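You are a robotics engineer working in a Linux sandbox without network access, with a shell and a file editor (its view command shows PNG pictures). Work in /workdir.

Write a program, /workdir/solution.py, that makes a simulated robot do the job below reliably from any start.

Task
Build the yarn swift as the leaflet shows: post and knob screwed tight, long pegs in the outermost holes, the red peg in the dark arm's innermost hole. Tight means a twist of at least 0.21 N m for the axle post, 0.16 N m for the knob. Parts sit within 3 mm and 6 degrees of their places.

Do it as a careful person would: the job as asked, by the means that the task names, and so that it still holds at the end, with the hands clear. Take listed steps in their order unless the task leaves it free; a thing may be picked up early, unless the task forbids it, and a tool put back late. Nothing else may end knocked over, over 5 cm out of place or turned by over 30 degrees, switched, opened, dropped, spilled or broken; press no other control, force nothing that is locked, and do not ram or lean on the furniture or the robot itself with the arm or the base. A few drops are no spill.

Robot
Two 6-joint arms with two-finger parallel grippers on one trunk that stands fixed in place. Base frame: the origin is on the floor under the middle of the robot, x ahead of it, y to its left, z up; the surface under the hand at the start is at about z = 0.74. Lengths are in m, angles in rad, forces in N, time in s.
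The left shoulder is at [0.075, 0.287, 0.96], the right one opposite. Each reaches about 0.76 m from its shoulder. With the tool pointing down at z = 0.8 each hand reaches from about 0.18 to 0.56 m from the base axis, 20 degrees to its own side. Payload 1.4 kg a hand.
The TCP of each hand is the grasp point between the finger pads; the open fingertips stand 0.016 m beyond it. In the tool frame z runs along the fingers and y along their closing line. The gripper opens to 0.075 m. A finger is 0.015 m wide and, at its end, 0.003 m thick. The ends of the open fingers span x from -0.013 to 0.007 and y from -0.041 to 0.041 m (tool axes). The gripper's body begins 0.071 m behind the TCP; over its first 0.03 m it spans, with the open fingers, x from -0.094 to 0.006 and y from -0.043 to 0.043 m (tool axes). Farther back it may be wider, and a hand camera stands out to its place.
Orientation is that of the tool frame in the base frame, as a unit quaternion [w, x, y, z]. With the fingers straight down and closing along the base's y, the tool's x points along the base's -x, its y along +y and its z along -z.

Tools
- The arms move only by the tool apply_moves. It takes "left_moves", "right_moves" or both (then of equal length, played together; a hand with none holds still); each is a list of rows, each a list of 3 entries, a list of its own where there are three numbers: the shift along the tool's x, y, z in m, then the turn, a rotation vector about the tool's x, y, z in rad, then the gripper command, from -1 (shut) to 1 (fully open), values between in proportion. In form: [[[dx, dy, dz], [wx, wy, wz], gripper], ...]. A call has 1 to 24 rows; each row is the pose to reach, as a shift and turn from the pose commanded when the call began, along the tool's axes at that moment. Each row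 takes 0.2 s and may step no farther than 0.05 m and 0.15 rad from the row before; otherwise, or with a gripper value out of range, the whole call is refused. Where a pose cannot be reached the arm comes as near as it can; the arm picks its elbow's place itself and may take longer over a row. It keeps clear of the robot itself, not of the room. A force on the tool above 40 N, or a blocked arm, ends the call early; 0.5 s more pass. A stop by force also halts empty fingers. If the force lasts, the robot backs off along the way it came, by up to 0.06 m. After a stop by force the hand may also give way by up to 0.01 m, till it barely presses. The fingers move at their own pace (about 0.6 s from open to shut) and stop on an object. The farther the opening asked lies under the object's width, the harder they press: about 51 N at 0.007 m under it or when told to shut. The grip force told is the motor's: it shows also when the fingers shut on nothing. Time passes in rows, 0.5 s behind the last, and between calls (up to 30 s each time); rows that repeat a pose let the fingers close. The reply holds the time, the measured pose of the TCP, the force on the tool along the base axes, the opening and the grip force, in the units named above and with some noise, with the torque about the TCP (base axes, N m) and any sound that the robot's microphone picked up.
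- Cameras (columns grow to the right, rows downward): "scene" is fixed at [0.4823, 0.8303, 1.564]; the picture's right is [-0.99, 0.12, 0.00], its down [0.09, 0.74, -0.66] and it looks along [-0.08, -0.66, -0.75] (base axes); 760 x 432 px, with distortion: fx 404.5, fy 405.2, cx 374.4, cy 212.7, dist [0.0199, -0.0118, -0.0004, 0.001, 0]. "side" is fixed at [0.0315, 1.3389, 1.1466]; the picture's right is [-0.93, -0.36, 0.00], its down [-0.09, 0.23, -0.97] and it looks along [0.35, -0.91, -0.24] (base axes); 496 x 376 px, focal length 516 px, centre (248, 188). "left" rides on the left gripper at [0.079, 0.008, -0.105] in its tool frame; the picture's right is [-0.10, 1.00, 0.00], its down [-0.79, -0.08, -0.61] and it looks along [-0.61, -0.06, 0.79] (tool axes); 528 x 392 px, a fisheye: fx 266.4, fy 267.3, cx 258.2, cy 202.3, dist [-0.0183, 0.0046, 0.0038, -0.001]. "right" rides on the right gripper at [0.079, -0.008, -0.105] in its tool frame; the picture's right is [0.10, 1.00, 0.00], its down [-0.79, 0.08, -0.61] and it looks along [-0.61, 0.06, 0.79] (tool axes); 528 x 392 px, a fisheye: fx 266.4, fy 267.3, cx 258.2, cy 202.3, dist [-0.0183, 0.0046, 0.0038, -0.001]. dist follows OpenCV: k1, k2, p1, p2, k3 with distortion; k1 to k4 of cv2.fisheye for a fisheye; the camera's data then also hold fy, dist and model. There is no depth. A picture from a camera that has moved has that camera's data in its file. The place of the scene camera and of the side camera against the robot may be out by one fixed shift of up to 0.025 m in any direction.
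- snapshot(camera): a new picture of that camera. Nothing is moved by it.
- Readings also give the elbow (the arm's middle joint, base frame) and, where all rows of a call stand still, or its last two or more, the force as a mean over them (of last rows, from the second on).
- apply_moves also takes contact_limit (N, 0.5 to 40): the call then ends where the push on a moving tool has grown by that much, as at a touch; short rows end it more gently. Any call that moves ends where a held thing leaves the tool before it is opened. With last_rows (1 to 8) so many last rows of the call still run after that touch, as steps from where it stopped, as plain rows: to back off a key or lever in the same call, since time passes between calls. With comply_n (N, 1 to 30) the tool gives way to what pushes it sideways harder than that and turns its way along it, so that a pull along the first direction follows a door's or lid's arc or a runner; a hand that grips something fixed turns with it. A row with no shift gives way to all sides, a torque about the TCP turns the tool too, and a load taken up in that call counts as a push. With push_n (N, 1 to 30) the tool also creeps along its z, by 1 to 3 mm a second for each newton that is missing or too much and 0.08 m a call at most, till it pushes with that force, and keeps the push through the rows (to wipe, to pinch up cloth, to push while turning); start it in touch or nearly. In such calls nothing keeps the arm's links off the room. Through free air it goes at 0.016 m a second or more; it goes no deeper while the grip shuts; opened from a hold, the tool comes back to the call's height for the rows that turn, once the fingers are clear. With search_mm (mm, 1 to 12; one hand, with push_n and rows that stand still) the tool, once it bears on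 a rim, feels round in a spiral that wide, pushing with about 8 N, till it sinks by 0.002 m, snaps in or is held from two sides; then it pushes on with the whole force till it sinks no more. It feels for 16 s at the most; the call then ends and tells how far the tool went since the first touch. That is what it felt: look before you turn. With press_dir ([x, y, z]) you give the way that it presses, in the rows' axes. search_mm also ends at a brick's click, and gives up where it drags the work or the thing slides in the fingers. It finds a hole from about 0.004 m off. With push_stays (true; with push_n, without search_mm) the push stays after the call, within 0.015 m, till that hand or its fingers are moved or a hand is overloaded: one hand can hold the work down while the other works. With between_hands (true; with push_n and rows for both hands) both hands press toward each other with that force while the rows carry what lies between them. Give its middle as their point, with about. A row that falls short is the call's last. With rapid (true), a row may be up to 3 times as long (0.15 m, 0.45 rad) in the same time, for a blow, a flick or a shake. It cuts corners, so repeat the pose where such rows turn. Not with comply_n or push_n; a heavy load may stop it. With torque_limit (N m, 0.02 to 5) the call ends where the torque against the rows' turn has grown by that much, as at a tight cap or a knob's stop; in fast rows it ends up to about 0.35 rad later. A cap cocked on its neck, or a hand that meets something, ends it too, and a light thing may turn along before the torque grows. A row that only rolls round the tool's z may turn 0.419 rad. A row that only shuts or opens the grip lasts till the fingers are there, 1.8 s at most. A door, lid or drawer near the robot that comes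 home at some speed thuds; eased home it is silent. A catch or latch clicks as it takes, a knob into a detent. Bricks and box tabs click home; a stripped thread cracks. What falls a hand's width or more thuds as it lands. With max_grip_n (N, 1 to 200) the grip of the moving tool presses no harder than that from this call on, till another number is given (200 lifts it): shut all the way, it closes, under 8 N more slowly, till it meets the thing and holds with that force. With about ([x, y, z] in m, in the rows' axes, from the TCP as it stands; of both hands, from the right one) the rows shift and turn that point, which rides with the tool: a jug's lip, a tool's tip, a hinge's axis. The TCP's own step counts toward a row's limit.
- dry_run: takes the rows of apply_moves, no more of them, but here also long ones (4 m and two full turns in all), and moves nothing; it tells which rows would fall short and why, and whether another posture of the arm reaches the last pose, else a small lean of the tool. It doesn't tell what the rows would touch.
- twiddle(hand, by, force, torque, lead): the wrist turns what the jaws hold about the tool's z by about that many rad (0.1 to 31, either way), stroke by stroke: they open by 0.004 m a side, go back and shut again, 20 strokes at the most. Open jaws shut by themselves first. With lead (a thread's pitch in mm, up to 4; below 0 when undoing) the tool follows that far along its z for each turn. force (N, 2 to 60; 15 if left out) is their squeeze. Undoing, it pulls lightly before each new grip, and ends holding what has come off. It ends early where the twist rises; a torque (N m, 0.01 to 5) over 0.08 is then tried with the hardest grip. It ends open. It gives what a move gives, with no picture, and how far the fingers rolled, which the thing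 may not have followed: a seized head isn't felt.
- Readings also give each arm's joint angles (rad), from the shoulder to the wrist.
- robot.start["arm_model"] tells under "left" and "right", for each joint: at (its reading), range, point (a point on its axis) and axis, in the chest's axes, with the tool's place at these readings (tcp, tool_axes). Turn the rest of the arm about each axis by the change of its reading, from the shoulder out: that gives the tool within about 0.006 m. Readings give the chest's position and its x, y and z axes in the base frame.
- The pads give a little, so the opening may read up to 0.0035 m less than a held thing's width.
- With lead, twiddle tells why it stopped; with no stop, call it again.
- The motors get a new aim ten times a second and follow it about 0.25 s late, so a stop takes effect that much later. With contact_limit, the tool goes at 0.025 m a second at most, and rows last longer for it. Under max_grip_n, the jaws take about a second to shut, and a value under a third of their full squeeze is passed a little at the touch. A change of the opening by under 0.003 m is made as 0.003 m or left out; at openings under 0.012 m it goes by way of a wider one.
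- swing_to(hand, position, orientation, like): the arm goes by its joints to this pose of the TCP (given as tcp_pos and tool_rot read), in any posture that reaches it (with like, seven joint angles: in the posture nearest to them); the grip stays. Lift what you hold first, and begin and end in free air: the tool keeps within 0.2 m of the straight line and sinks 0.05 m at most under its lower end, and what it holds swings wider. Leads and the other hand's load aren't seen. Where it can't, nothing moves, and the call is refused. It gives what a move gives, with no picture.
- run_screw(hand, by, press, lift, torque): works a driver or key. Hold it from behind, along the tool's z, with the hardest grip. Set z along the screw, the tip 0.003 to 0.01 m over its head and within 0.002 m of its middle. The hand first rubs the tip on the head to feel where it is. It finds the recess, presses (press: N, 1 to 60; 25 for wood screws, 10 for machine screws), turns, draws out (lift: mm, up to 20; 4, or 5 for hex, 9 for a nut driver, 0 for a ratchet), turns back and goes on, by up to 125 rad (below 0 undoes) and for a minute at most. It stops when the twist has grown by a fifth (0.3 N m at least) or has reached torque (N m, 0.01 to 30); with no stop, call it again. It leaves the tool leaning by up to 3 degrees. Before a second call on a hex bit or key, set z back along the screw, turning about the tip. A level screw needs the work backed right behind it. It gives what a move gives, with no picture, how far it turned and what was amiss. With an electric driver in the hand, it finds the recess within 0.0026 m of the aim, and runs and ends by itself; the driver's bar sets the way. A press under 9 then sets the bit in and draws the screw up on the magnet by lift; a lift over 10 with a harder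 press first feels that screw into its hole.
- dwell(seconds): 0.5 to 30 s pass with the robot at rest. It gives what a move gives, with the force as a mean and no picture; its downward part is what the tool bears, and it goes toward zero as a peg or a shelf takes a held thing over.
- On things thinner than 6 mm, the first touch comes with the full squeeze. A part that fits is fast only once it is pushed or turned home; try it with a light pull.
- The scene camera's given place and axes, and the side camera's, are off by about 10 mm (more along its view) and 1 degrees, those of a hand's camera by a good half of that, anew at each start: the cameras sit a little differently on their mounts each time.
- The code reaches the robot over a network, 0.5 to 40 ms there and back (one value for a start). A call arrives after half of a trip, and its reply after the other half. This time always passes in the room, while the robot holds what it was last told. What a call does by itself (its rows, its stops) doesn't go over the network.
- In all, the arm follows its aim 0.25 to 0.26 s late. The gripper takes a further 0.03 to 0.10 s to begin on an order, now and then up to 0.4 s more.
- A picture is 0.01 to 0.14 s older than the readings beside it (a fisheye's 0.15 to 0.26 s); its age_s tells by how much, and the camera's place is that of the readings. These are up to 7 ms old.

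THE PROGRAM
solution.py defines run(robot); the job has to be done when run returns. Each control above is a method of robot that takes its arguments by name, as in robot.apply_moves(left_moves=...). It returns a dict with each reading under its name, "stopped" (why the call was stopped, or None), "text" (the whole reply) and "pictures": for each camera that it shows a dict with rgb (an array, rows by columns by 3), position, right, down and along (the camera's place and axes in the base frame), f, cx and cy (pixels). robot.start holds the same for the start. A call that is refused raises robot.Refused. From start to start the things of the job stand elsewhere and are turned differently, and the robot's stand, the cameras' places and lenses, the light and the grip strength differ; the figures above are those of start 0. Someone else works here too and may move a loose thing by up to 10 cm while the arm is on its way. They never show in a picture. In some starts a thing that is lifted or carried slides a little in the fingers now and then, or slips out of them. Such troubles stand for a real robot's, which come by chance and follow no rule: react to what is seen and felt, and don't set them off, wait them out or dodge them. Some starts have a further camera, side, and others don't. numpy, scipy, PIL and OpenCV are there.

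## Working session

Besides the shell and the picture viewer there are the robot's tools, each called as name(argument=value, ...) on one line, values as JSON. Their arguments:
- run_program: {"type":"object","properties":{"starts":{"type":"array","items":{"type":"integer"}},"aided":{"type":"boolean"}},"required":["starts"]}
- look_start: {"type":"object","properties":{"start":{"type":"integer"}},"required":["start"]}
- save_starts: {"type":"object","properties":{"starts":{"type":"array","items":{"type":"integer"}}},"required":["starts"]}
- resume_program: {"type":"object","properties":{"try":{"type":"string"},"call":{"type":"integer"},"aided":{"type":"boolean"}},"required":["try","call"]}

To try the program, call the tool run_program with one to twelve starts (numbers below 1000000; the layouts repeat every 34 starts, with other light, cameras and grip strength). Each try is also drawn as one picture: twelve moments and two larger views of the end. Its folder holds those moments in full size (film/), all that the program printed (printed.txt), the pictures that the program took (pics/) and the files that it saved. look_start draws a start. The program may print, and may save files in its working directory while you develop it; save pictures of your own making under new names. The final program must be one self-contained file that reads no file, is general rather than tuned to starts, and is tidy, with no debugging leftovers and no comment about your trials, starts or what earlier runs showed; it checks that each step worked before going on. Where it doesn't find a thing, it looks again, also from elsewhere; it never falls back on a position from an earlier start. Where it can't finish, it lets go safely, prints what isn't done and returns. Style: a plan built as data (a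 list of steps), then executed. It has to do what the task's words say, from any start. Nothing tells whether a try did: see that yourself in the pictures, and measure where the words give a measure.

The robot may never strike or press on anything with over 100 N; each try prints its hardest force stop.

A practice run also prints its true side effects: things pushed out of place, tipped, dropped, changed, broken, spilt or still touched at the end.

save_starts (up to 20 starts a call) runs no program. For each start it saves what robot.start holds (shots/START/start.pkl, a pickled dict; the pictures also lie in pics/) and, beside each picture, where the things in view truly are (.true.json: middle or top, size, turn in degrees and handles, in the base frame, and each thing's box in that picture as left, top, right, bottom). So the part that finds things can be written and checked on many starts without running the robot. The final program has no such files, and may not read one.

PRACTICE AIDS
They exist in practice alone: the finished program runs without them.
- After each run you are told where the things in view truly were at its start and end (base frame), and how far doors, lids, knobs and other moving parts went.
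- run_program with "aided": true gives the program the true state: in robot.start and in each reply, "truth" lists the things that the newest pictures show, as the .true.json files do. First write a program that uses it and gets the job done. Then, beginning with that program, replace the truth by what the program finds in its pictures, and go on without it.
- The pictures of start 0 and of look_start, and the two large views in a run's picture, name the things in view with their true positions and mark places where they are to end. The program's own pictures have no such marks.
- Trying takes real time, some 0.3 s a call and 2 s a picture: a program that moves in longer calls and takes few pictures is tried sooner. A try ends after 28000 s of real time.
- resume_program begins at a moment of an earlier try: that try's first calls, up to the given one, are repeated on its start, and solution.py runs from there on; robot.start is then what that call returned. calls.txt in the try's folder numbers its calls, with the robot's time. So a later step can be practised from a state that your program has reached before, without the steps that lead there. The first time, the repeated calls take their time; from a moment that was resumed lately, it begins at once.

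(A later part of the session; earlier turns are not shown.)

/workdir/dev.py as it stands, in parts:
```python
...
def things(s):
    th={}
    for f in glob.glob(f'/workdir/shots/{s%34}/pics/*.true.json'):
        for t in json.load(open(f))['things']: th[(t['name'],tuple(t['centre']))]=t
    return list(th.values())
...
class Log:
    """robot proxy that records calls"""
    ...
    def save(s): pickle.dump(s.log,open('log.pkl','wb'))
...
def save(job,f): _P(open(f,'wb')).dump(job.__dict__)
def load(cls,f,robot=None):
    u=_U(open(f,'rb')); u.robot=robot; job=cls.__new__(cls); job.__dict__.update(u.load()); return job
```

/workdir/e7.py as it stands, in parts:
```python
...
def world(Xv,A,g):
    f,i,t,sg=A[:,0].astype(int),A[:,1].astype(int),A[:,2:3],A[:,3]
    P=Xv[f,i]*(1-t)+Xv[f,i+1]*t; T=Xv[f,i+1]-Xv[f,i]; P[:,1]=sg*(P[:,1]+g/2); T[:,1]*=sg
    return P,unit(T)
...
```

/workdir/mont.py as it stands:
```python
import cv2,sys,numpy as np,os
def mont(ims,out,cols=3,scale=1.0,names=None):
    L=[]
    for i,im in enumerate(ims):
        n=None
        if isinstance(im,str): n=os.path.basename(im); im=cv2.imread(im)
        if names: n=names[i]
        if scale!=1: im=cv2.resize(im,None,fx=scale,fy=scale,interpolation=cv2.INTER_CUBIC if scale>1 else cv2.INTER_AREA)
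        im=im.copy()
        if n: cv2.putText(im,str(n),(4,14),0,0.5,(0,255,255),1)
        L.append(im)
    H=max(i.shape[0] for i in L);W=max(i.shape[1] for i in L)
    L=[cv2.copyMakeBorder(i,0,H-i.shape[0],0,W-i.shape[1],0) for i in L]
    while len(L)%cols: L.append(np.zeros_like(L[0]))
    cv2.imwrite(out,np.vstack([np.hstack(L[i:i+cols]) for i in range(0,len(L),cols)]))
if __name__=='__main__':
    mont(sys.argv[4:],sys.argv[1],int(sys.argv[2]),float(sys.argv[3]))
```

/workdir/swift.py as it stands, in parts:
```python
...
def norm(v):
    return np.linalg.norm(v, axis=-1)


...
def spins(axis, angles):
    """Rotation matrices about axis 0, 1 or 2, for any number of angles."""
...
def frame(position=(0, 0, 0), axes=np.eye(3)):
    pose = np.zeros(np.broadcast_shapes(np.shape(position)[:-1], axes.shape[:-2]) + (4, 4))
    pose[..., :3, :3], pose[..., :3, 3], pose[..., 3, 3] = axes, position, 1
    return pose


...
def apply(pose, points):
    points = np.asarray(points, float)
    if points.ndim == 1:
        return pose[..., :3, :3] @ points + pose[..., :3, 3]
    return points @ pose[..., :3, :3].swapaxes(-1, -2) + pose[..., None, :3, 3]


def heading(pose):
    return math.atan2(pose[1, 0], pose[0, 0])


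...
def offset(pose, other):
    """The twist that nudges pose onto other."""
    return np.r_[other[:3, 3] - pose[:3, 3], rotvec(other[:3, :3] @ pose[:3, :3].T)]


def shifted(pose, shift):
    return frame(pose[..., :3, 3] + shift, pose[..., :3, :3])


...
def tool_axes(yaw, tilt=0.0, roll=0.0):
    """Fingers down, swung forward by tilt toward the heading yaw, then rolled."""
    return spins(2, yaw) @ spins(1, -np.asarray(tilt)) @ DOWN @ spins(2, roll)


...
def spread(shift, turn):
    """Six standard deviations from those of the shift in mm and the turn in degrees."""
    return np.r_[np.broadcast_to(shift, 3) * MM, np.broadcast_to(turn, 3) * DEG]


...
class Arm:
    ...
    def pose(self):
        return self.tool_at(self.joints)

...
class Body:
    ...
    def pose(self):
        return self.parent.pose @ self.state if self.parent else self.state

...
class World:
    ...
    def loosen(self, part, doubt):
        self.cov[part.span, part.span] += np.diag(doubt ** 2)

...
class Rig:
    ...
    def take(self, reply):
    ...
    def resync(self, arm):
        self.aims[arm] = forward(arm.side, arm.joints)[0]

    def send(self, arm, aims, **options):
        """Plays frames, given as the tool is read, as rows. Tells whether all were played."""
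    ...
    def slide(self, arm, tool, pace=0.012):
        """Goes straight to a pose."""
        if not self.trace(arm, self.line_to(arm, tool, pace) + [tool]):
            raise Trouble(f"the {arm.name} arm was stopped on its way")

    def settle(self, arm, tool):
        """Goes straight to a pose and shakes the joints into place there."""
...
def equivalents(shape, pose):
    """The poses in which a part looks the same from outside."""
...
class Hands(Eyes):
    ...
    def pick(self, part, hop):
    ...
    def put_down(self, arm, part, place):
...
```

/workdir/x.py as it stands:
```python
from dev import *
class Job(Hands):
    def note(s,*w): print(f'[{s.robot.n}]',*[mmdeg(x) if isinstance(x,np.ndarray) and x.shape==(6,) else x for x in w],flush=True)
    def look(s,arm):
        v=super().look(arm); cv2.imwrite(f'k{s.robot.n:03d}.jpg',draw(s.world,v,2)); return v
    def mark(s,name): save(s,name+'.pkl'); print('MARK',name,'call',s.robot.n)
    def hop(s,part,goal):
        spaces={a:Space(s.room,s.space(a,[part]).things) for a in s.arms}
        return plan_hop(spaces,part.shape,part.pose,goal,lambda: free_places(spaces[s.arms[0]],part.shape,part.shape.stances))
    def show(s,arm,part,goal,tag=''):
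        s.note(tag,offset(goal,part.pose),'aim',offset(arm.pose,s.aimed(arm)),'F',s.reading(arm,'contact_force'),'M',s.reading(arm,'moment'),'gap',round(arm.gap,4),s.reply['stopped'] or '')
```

View /workdir/v/a.png

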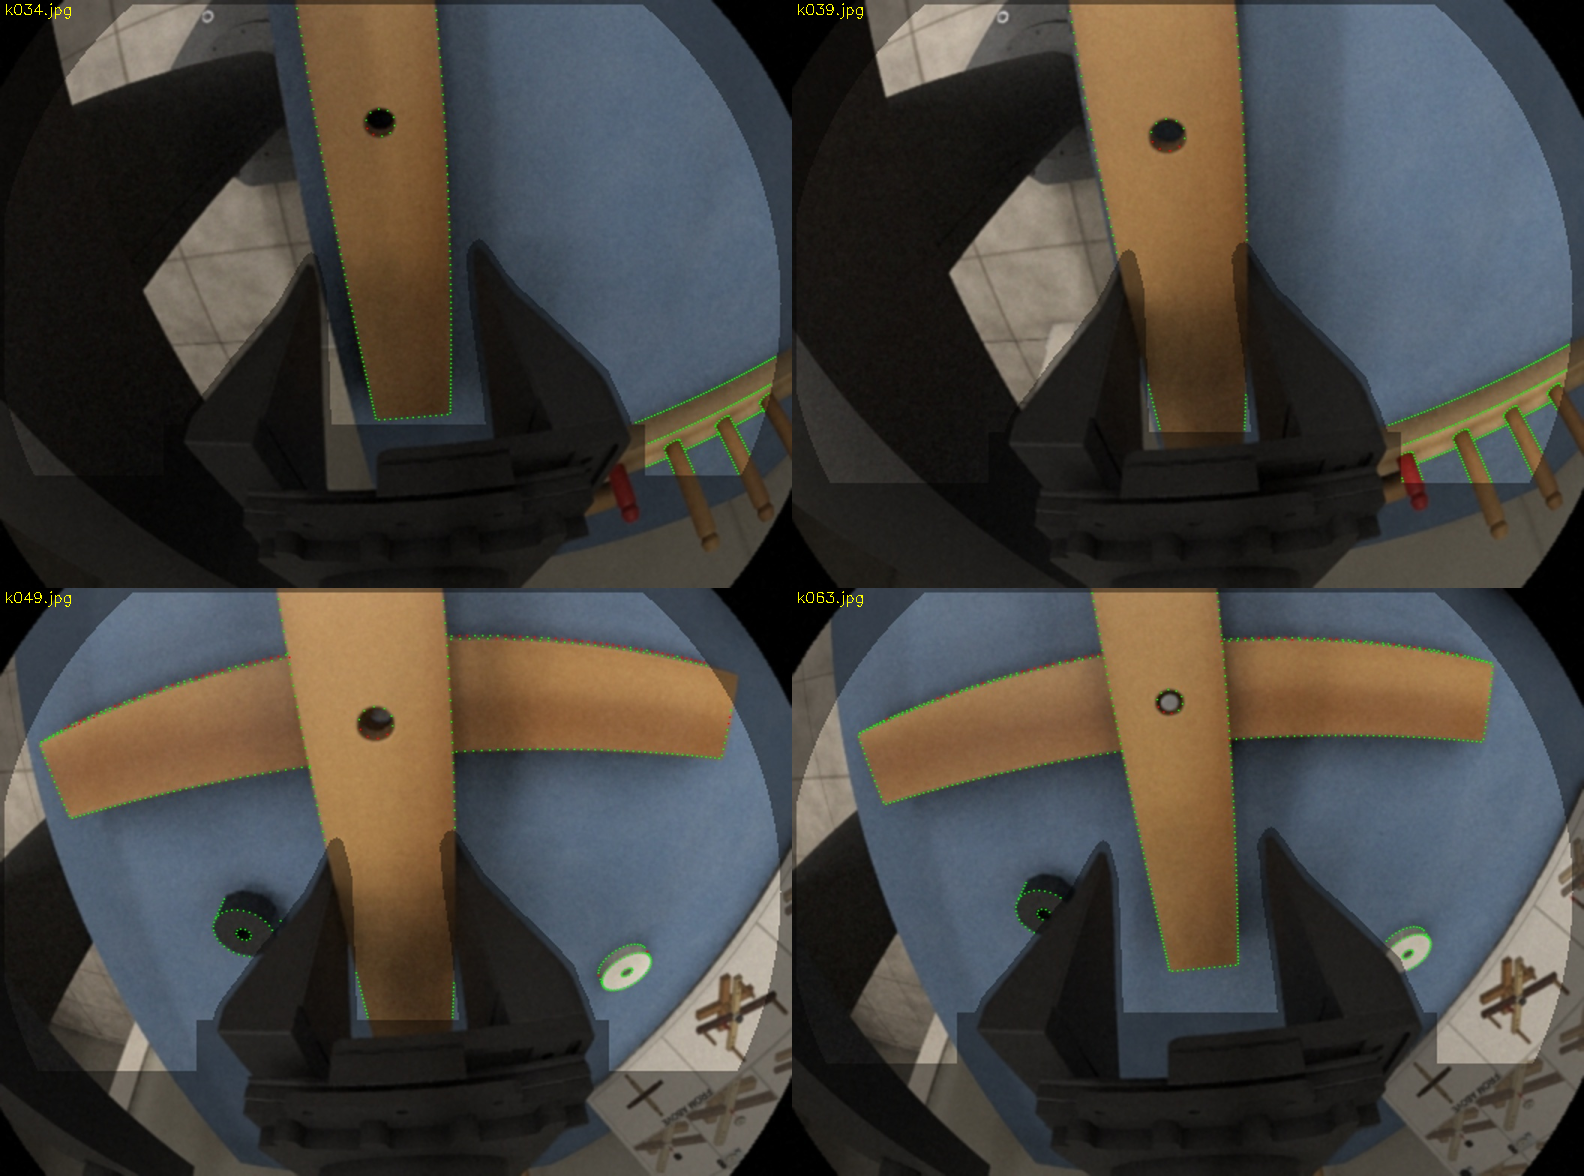

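```bash
cd /workdir && cat > solution.py <<'E'
import sys; sys.path.insert(0,'/workdir')
from x import *
def run(robot):
    L=Log(robot); j=load(Job,'/workdir/runs/011_start0/foot.pkl',L); L.n=63; j.take(robot.start)
    try:
        base,foot,post=j.parts['base'],j.parts['foot'],j.parts['post']; a=j.arms[0]
        loc=min(equivalents(FOOT,frame(axes=spins(2,PI/2))),key=lambda T:norm(offset(T,foot.local)))
        j.openings[a]=.018
        at=lambda h: frame(apply(base.pose,(h+.024+.0165)*Z),tool_axes(heading(base.pose@loc)))@frame((-.001,0,0))
        print(heading(base.pose@loc),heading(a.pose))
        j.go(a,at(.04)); j.look(a); j.settle(a,at(.02)); j.slide(a,at(.012),.002)
        for n in (5,8,12,16,22):
            r=j.send(a,np.array([j.aims[a]]*10),push_n=n); j.resync(a); j.note(n,r,offset(at(0),a.pose),j.reply['left_mean force'],j.reply['stopped'])
        print(j.reply['text'])
        j.slide(a,at(.05)); j.world.loosen(foot,spread(6,3)); j.world.loosen(base,JOSTLED); j.look(a); j.note('seat',offset(loc,foot.local)); j.mark('foot')
        j.world.pin(foot,loc,spread(.1,.1))
        for k in range(3):
            goal=Place(equivalents(POST,shifted(base.pose,.024*Z)),0.04,0)
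            t=time.time(); hop=j.hop(post,goal); print(hop.arm.name,hop.grasp[:3].ravel(),hop.place is goal,hop.place.poses[0][:3].ravel(),time.time()-t)
            a=hop.arm; j.pick(post,hop); j.note('inhand',offset(inv(hop.grasp),post.local),a.gap)
            if hop.place is goal: break
            j.put_down(a,post,hop.place); print(post.pose[:3].ravel())
        j.mark('post')
    finally: L.save()
E
```

```text
(no output)
```

resume_program(try="011_start0", call=63, aided=true)

```text
start 0: the program crashed; ended at 157 s after 12 calls; force stops 0; side effects: none; picture: runs/012_start0/film.png
truly, at the start (base frame, m): swift base middle [0.398, 0.281, 0.758], turned -166.0 degrees; cross foot middle [0.247, 0.044, 0.752], turned 91.0 degrees; glide washer middle [0.589, 0.14, 0.744], turned 98.0 degrees; glide washer middle [0.385, -0.408, 0.744], turned 55.0 degrees; dark arm middle [0.505, 0.394, 0.75], turned 4.0 degrees; light arm middle [0.489, 0.517, 0.75], turned 16.0 degrees; long peg middle [0.466, -0.202, 0.803], turned -73.0 degrees; long peg middle [0.519, -0.185, 0.803], turned -73.0 degrees; long peg middle [0.571, -0.169, 0.803], turned -73.0 degrees; long peg middle [0.624, -0.153, 0.803], turned -73.0 degrees; short peg middle [0.414, -0.218, 0.779], turned -73.0 degrees; axle post middle [0.399, -0.309, 0.755], turned -166.0 degrees; knob middle [0.343, 0.161, 0.75], turned 155.0 degrees; peg holder middle [0.519, -0.185, 0.751], turned -73.0 degrees
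truly, at the end (base frame, m): swift base middle [0.398, 0.281, 0.758], turned -166.0 degrees; cross foot middle [0.399, 0.28, 0.765], turned 104.0 degrees; glide washer middle [0.589, 0.14, 0.744], turned 98.0 degrees; glide washer middle [0.385, -0.408, 0.744], turned 55.0 degrees; dark arm middle [0.505, 0.394, 0.75], turned 4.0 degrees; light arm middle [0.489, 0.517, 0.75], turned 16.0 degrees; long peg middle [0.466, -0.202, 0.803], turned -73.0 degrees; long peg middle [0.519, -0.185, 0.803], turned -73.0 degrees; long peg middle [0.571, -0.169, 0.803], turned -73.0 degrees; long peg middle [0.624, -0.153, 0.803], turned -73.0 degrees; short peg middle [0.414, -0.218, 0.779], turned -73.0 degrees; axle post middle [0.399, -0.309, 0.755], turned -166.0 degrees; knob middle [0.343, 0.161, 0.75], turned 155.0 degrees; peg holder middle [0.519, -0.185, 0.751], turned -73.0 degrees; leaflet middle [0.794, 0.105, 0.873], turned -87.0 degrees
 [ 1.   0.4 13.4  0.1 -0.3  0. ] [-0.88, 0.42, 5.31] None
[70] 8 True [ 1.   0.2 12.9 -0.  -0.3 -0. ] [-1.87, 0.82, 8.71] None
[71] 12 True [ 1.6 -0.2 11.7 -0.2 -0.4 -0.1] [-2.76, 1.12, 12.13] None
[72] 16 True [ 1.7 -0.4 11.  -0.4 -0.4 -0. ] [-3.92, 1.72, 16.13] None
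[73] 22 True [ 2.2 -0.4 10.5 -0.9 -0.5  0. ] [-5.42, 2.45, 21.15] None
time_s: 155.9
left_tcp_pos: [0.3997, 0.283, 0.7927]
left_tool_rot: [0.002, 0.79, -0.613, 0.026]
left_contact_force: [-5.1, 1.9, 21.3]
left_mean force: [-5.42, 2.45, 21.15]
left_moment: [0.23, 0.19, 0.03]
left_finger_gap: 0.0182
left_gripper_force: 0.1
left_joint angles: [-0.098, 0.442, 0.0, 2.098, 0.567, 1.532, 1.726]
left_elbow: [0.1919, 0.313, 1.199]
right_tcp_pos: [0.2657, -0.2854, 1.0019]
right_tool_rot: [-0.036, 0.022, 0.999, -0.02]
right_contact_force: [0.2, 0.2, 0.4]
right_mean force: [0.19, 0.08, -0.01]
right_moment: [0.0, -0.04, 0.0]
right_finger_gap: 0.075
right_gripper_force: 0.0
right_joint angles: [0.073, -0.014, 0.0, 1.77, 1.463, 1.604, 0.119]
right_elbow: [0.076, -0.299, 1.2241]
left joints allow a turn about the tool's z of: [4.014, -0.175]
chest position: [-0.0003, 0.0, 0.96]
chest axes: [[1.0, 0.0, 0.0004], [0.0, 1.0, 0.0001], [-0.0004, -0.0001, 1.0]]
[75] seat [ 0.7  1.3 12.8  4.9 -0.   0.2]
MARK foot call 75
Traceback (most recent call last):
  File "solution.py", line 19, in run
    t=time.time(); hop=j.hop(post,goal); print(hop.arm.name,hop.grasp[:3].ravel(),hop.place is goal,hop.place.poses[0][:3].ravel(),time.time()-t)
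                       ~~~~~^^^^^^^^^^^
  File "/workdir/x.py", line 9, in hop
    return plan_hop(spaces,part.shape,part.pose,goal,lambda: free_places(spaces[s.arms[0]],part.shape,part.shape.stances))
  File "/workdir/swift.py", line 1458, in plan_hop
    places = [as_it_lies(shape, pose), goal]
              ~~~~~~~~~~^^^^^^^^^^^^^
  File "/workdir/swift.py", line 1403, in as_it_lies
    return Place(equivalents(shape, pose), rise_over(shape, pose))
                 ~~~~~~~~~~~^^^^^^^^^^^^^
  File "/workdir/swift.py", line 1410, in equivalents
    if lean(pose) < PI / 4:
       ~~~~^^^^^^
  File "/workdir/swift.py", line 86, in lean
    return math.acos(np.clip(pose[2, 2], -1, 1))
                             ~~~~^^^^^^
TypeError: 'NoneType' object is not subscriptable
```

```bash
cd /workdir; ls runs/012_start0 runs/012_start0/film runs/012_start0/pics; python3 - <<'E'
import cv2,glob
from mont import mont
P=sorted(glob.glob('runs/012_start0/pics/*left.png')); F=sorted(glob.glob('runs/012_start0/film/*'))
ims=[cv2.resize(cv2.imread(p)[70:290,130:400],None,fx=3,fy=3,interpolation=cv2.INTER_CUBIC) for p in P[-2:]]+[cv2.imread(f) for f in F[-2:]]
mont(ims,'v/a.png',2)
E
```

```text
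runs/012_start0:
calls.txt
film
film.png
foot.pkl
k066.jpg
k075.jpg
log.pkl
pics
printed.txt
solution.py

runs/012_start0/film:
00_0s.png
01_12s.png
02_30s.png
03_41s.png
04_58s.png
05_82s.png
06_87s.png
07_103s.png
08_116s.png
09_130s.png
10_146s.png
11_157s.png

runs/012_start0/pics:
081_left.json
081_left.png
085_left.json
085_left.png
096_left.json
096_left.png
```

View /workdir/v/a.png

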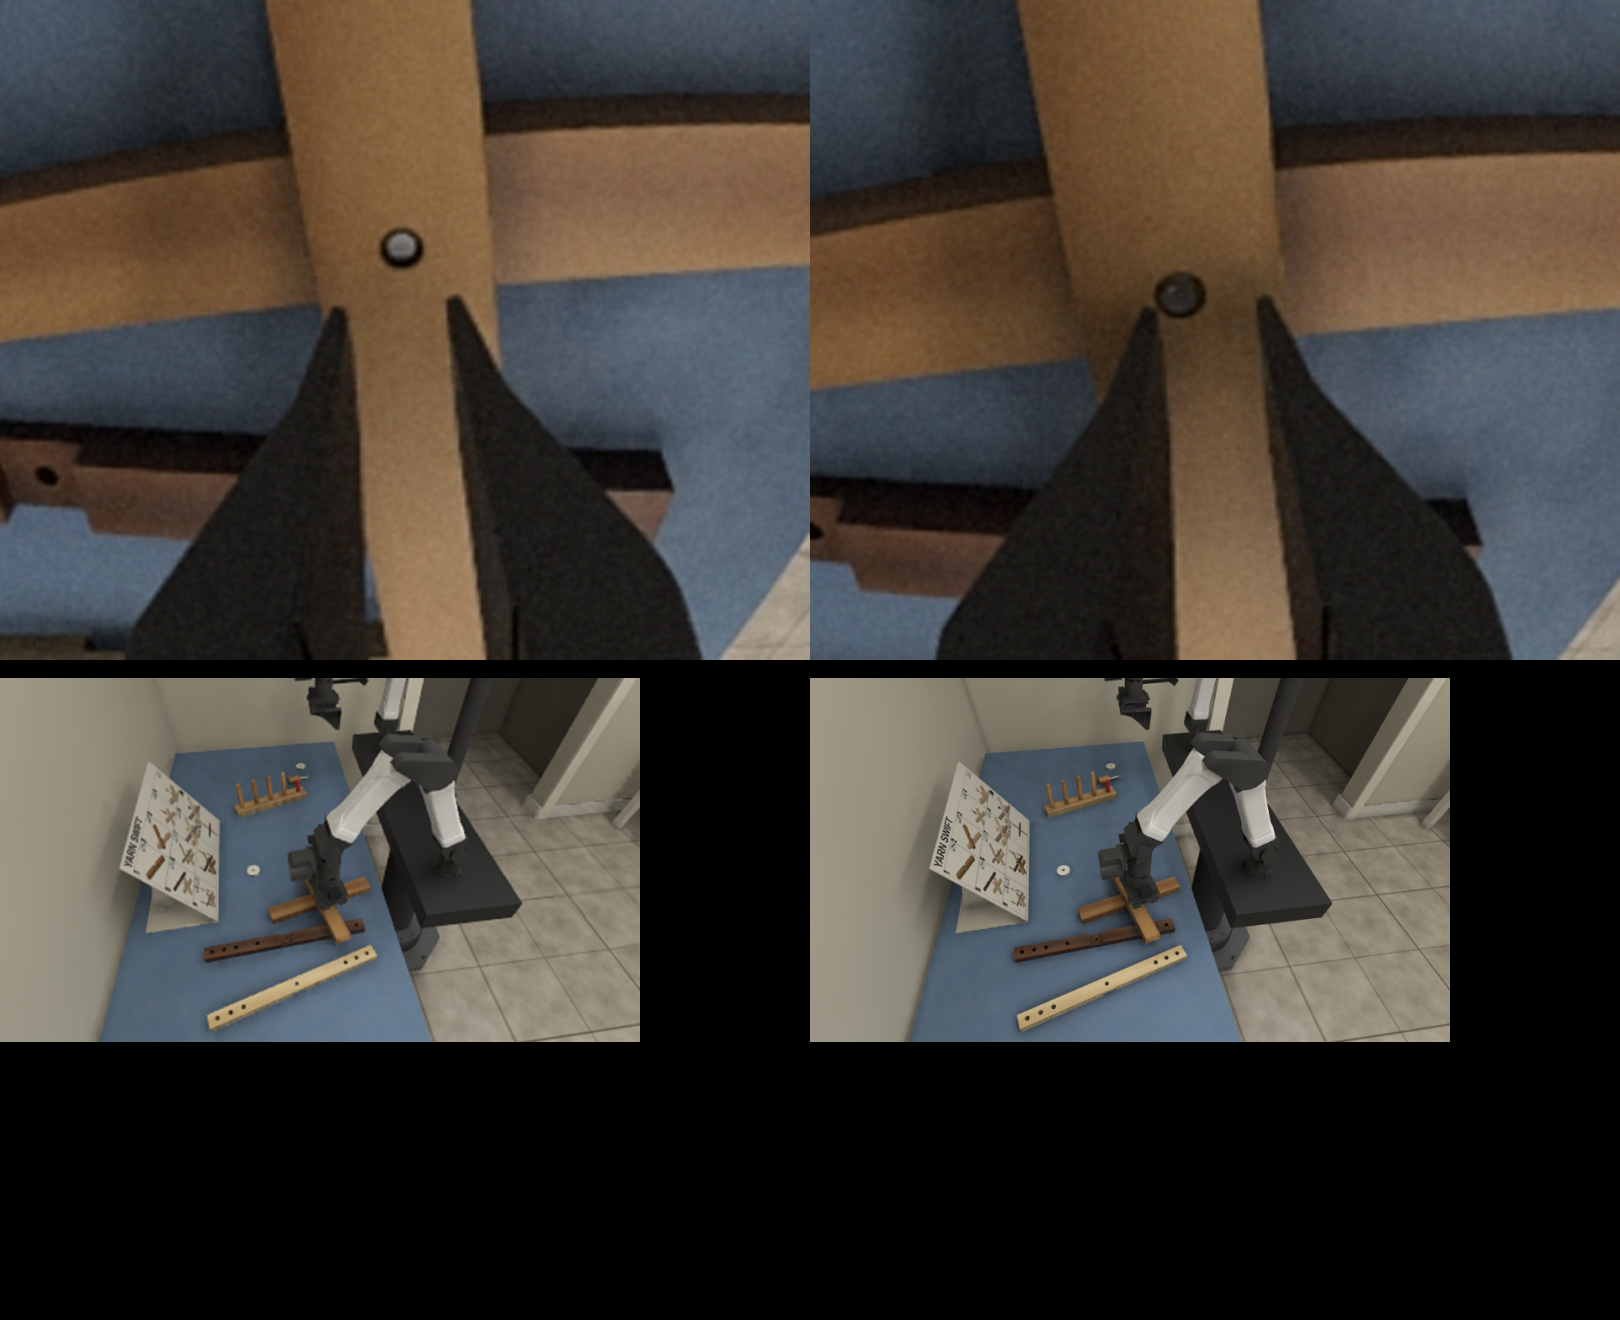

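View /workdir/v/lay0.png

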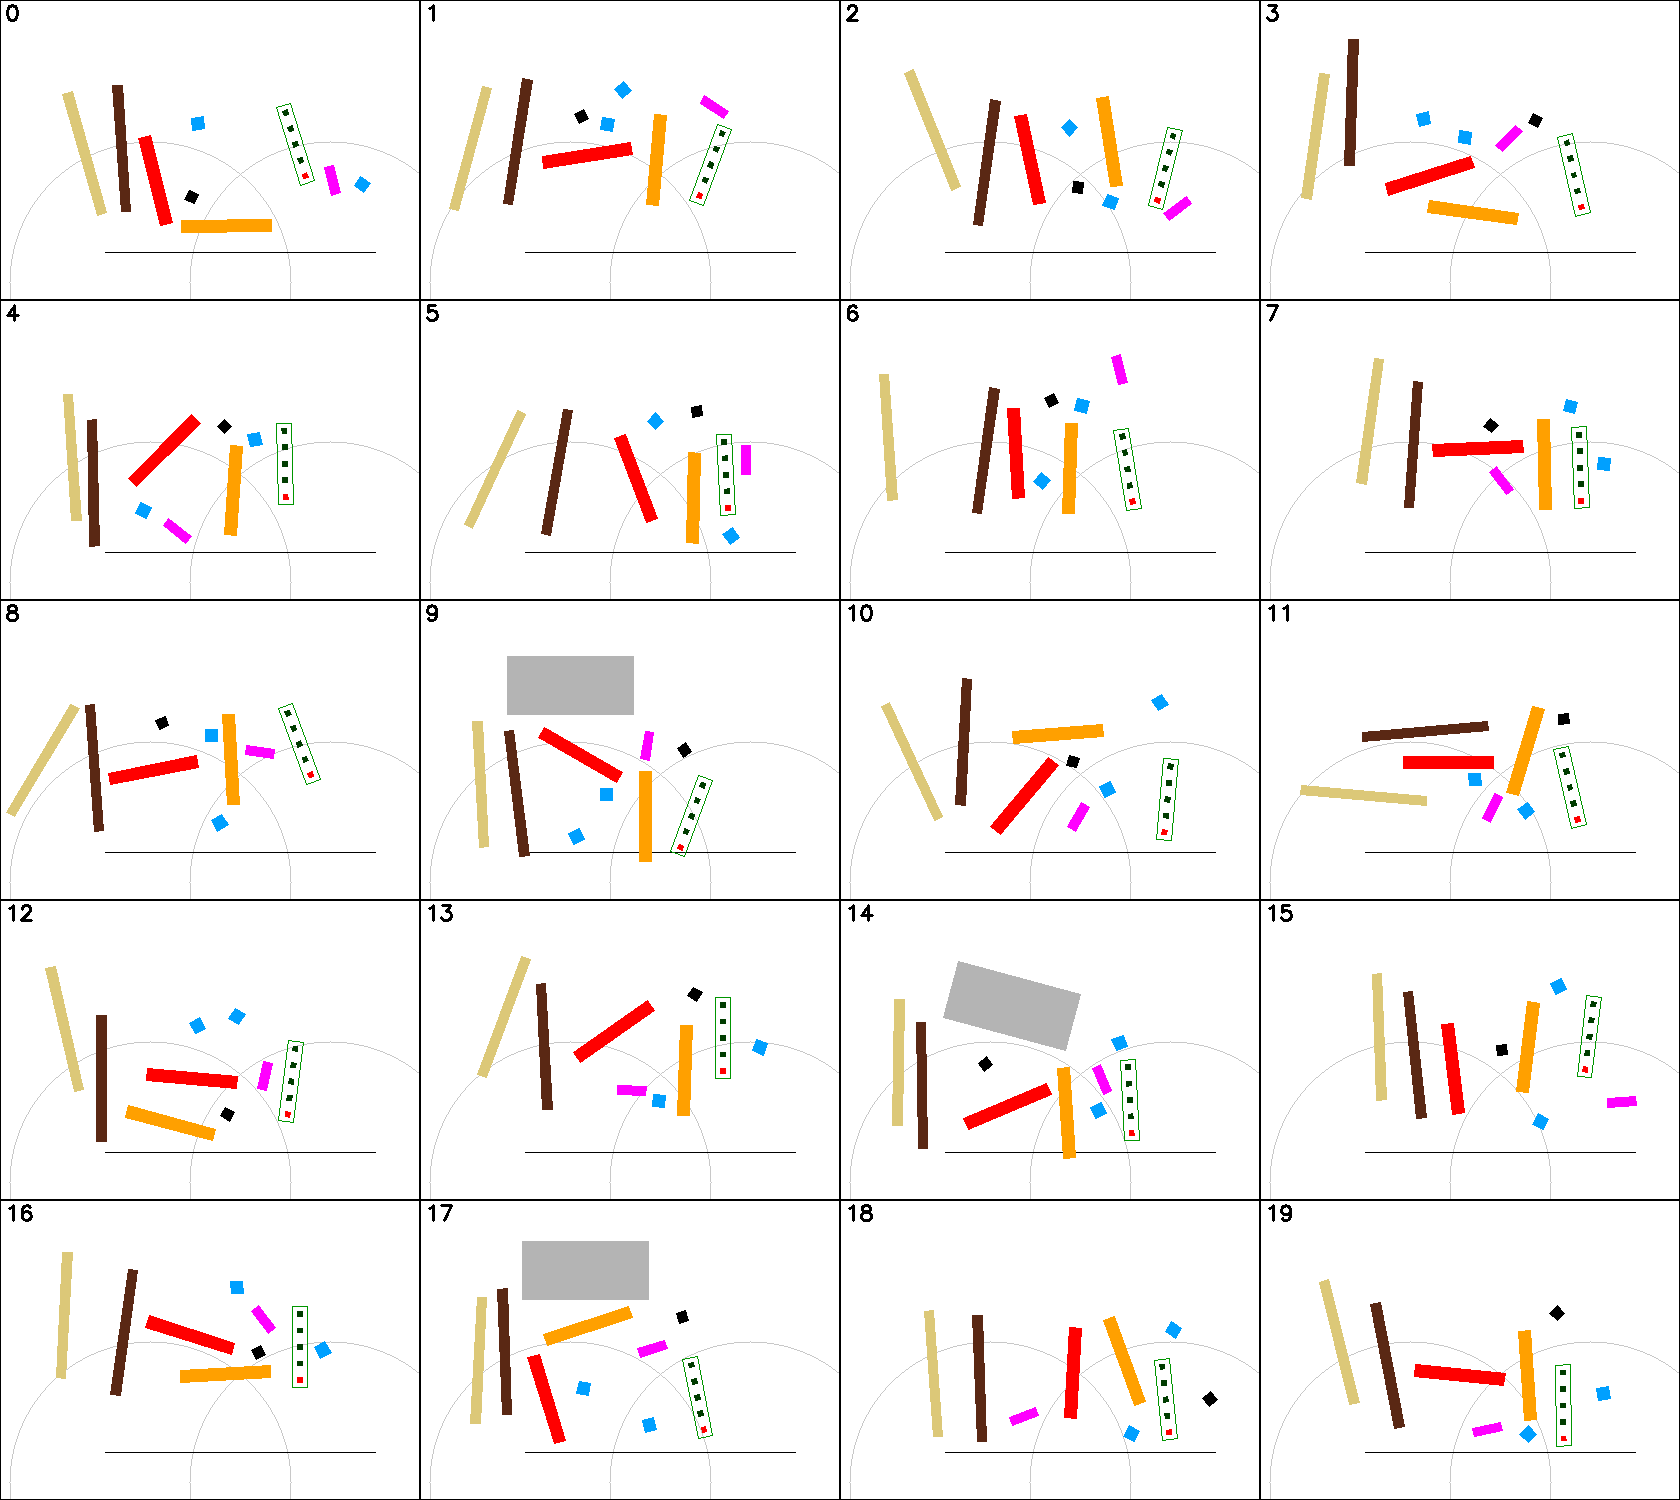

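```bash
cd /workdir; cat lay.py; python3 - <<'E'
from dev import *
for s in range(34):
    for t in things(s):
        if t['name']=='leaflet': print(s,np.round(t['centre'],2),round(t['yaw']),end=' | '); break
print([t for t in things(0) if t['name']=='leaflet'][:1])
E
```

```text
import json,glob,sys,numpy as np,cv2
from mont import mont
def things(s):
    th={}
    for f in glob.glob(f'shots/{s}/pics/*.true.json'):
        for t in json.load(open(f))['things']: th[(t['name'],tuple(t['centre']))]=t
    return list(th.values())
def px(x,y): return (int((0.8-y)*300),int((1.0-x)*300))
if __name__=='__main__':
    ims=[]
    for s in range(34):
        im=np.full((300,420,3),255,np.uint8)
        for sd in (1,-1): cv2.circle(im,px(.06,.3*sd),int(.47*300),(200,200,200),1)
        cv2.line(im,px(.16,.45),px(.16,-.45),(0,0,0),1)
        for t in things(s):
            c=t['centre'];n=t['name'];y=np.radians(t['yaw'])
            L,W,col={'swift base':(.3,.04,(0,0,255)),'cross foot':(.3,.04,(0,160,255)),'dark arm':(.42,.032,(20,40,90)),'light arm':(.42,.032,(120,200,220)),'peg holder':(.05,.27,(0,150,0)),'axle post':(.094,.03,(255,0,255)),'knob':(.034,.034,(0,0,0)),'glide washer':(.04,.04,(255,160,0)),'long peg':(.016,.016,(0,60,0)),'short peg':(.016,.016,(0,0,255))}.get(n,(.42,.193,(180,180,180)))
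            a=np.array([np.cos(y),np.sin(y)]);b=np.array([-a[1],a[0]])
            P=[px(*(np.array(c[:2])+i*a*L/2+j*b*W/2)) for i,j in((1,1),(1,-1),(-1,-1),(-1,1))]
            cv2.fillPoly(im,[np.array(P)],col) if n!='peg holder' else cv2.polylines(im,[np.array(P)],True,col)
        cv2.putText(im,str(s),(5,20),0,.7,(0,0,0),2); cv2.rectangle(im,(0,0),(419,299),(0,0,0),1); ims.append(im)
    mont(ims[:20],'v/lay0.png',4,1); mont(ims[20:],'v/lay1.png',4,1)
9 [0.71 0.3  0.87] -90 | 14 [0.65 0.23 0.87] -105 | 17 [0.76 0.25 0.87] -90 | 22 [0.72 0.09 0.87] -94 | 29 [0.76 0.12 0.87] -87 | []
```

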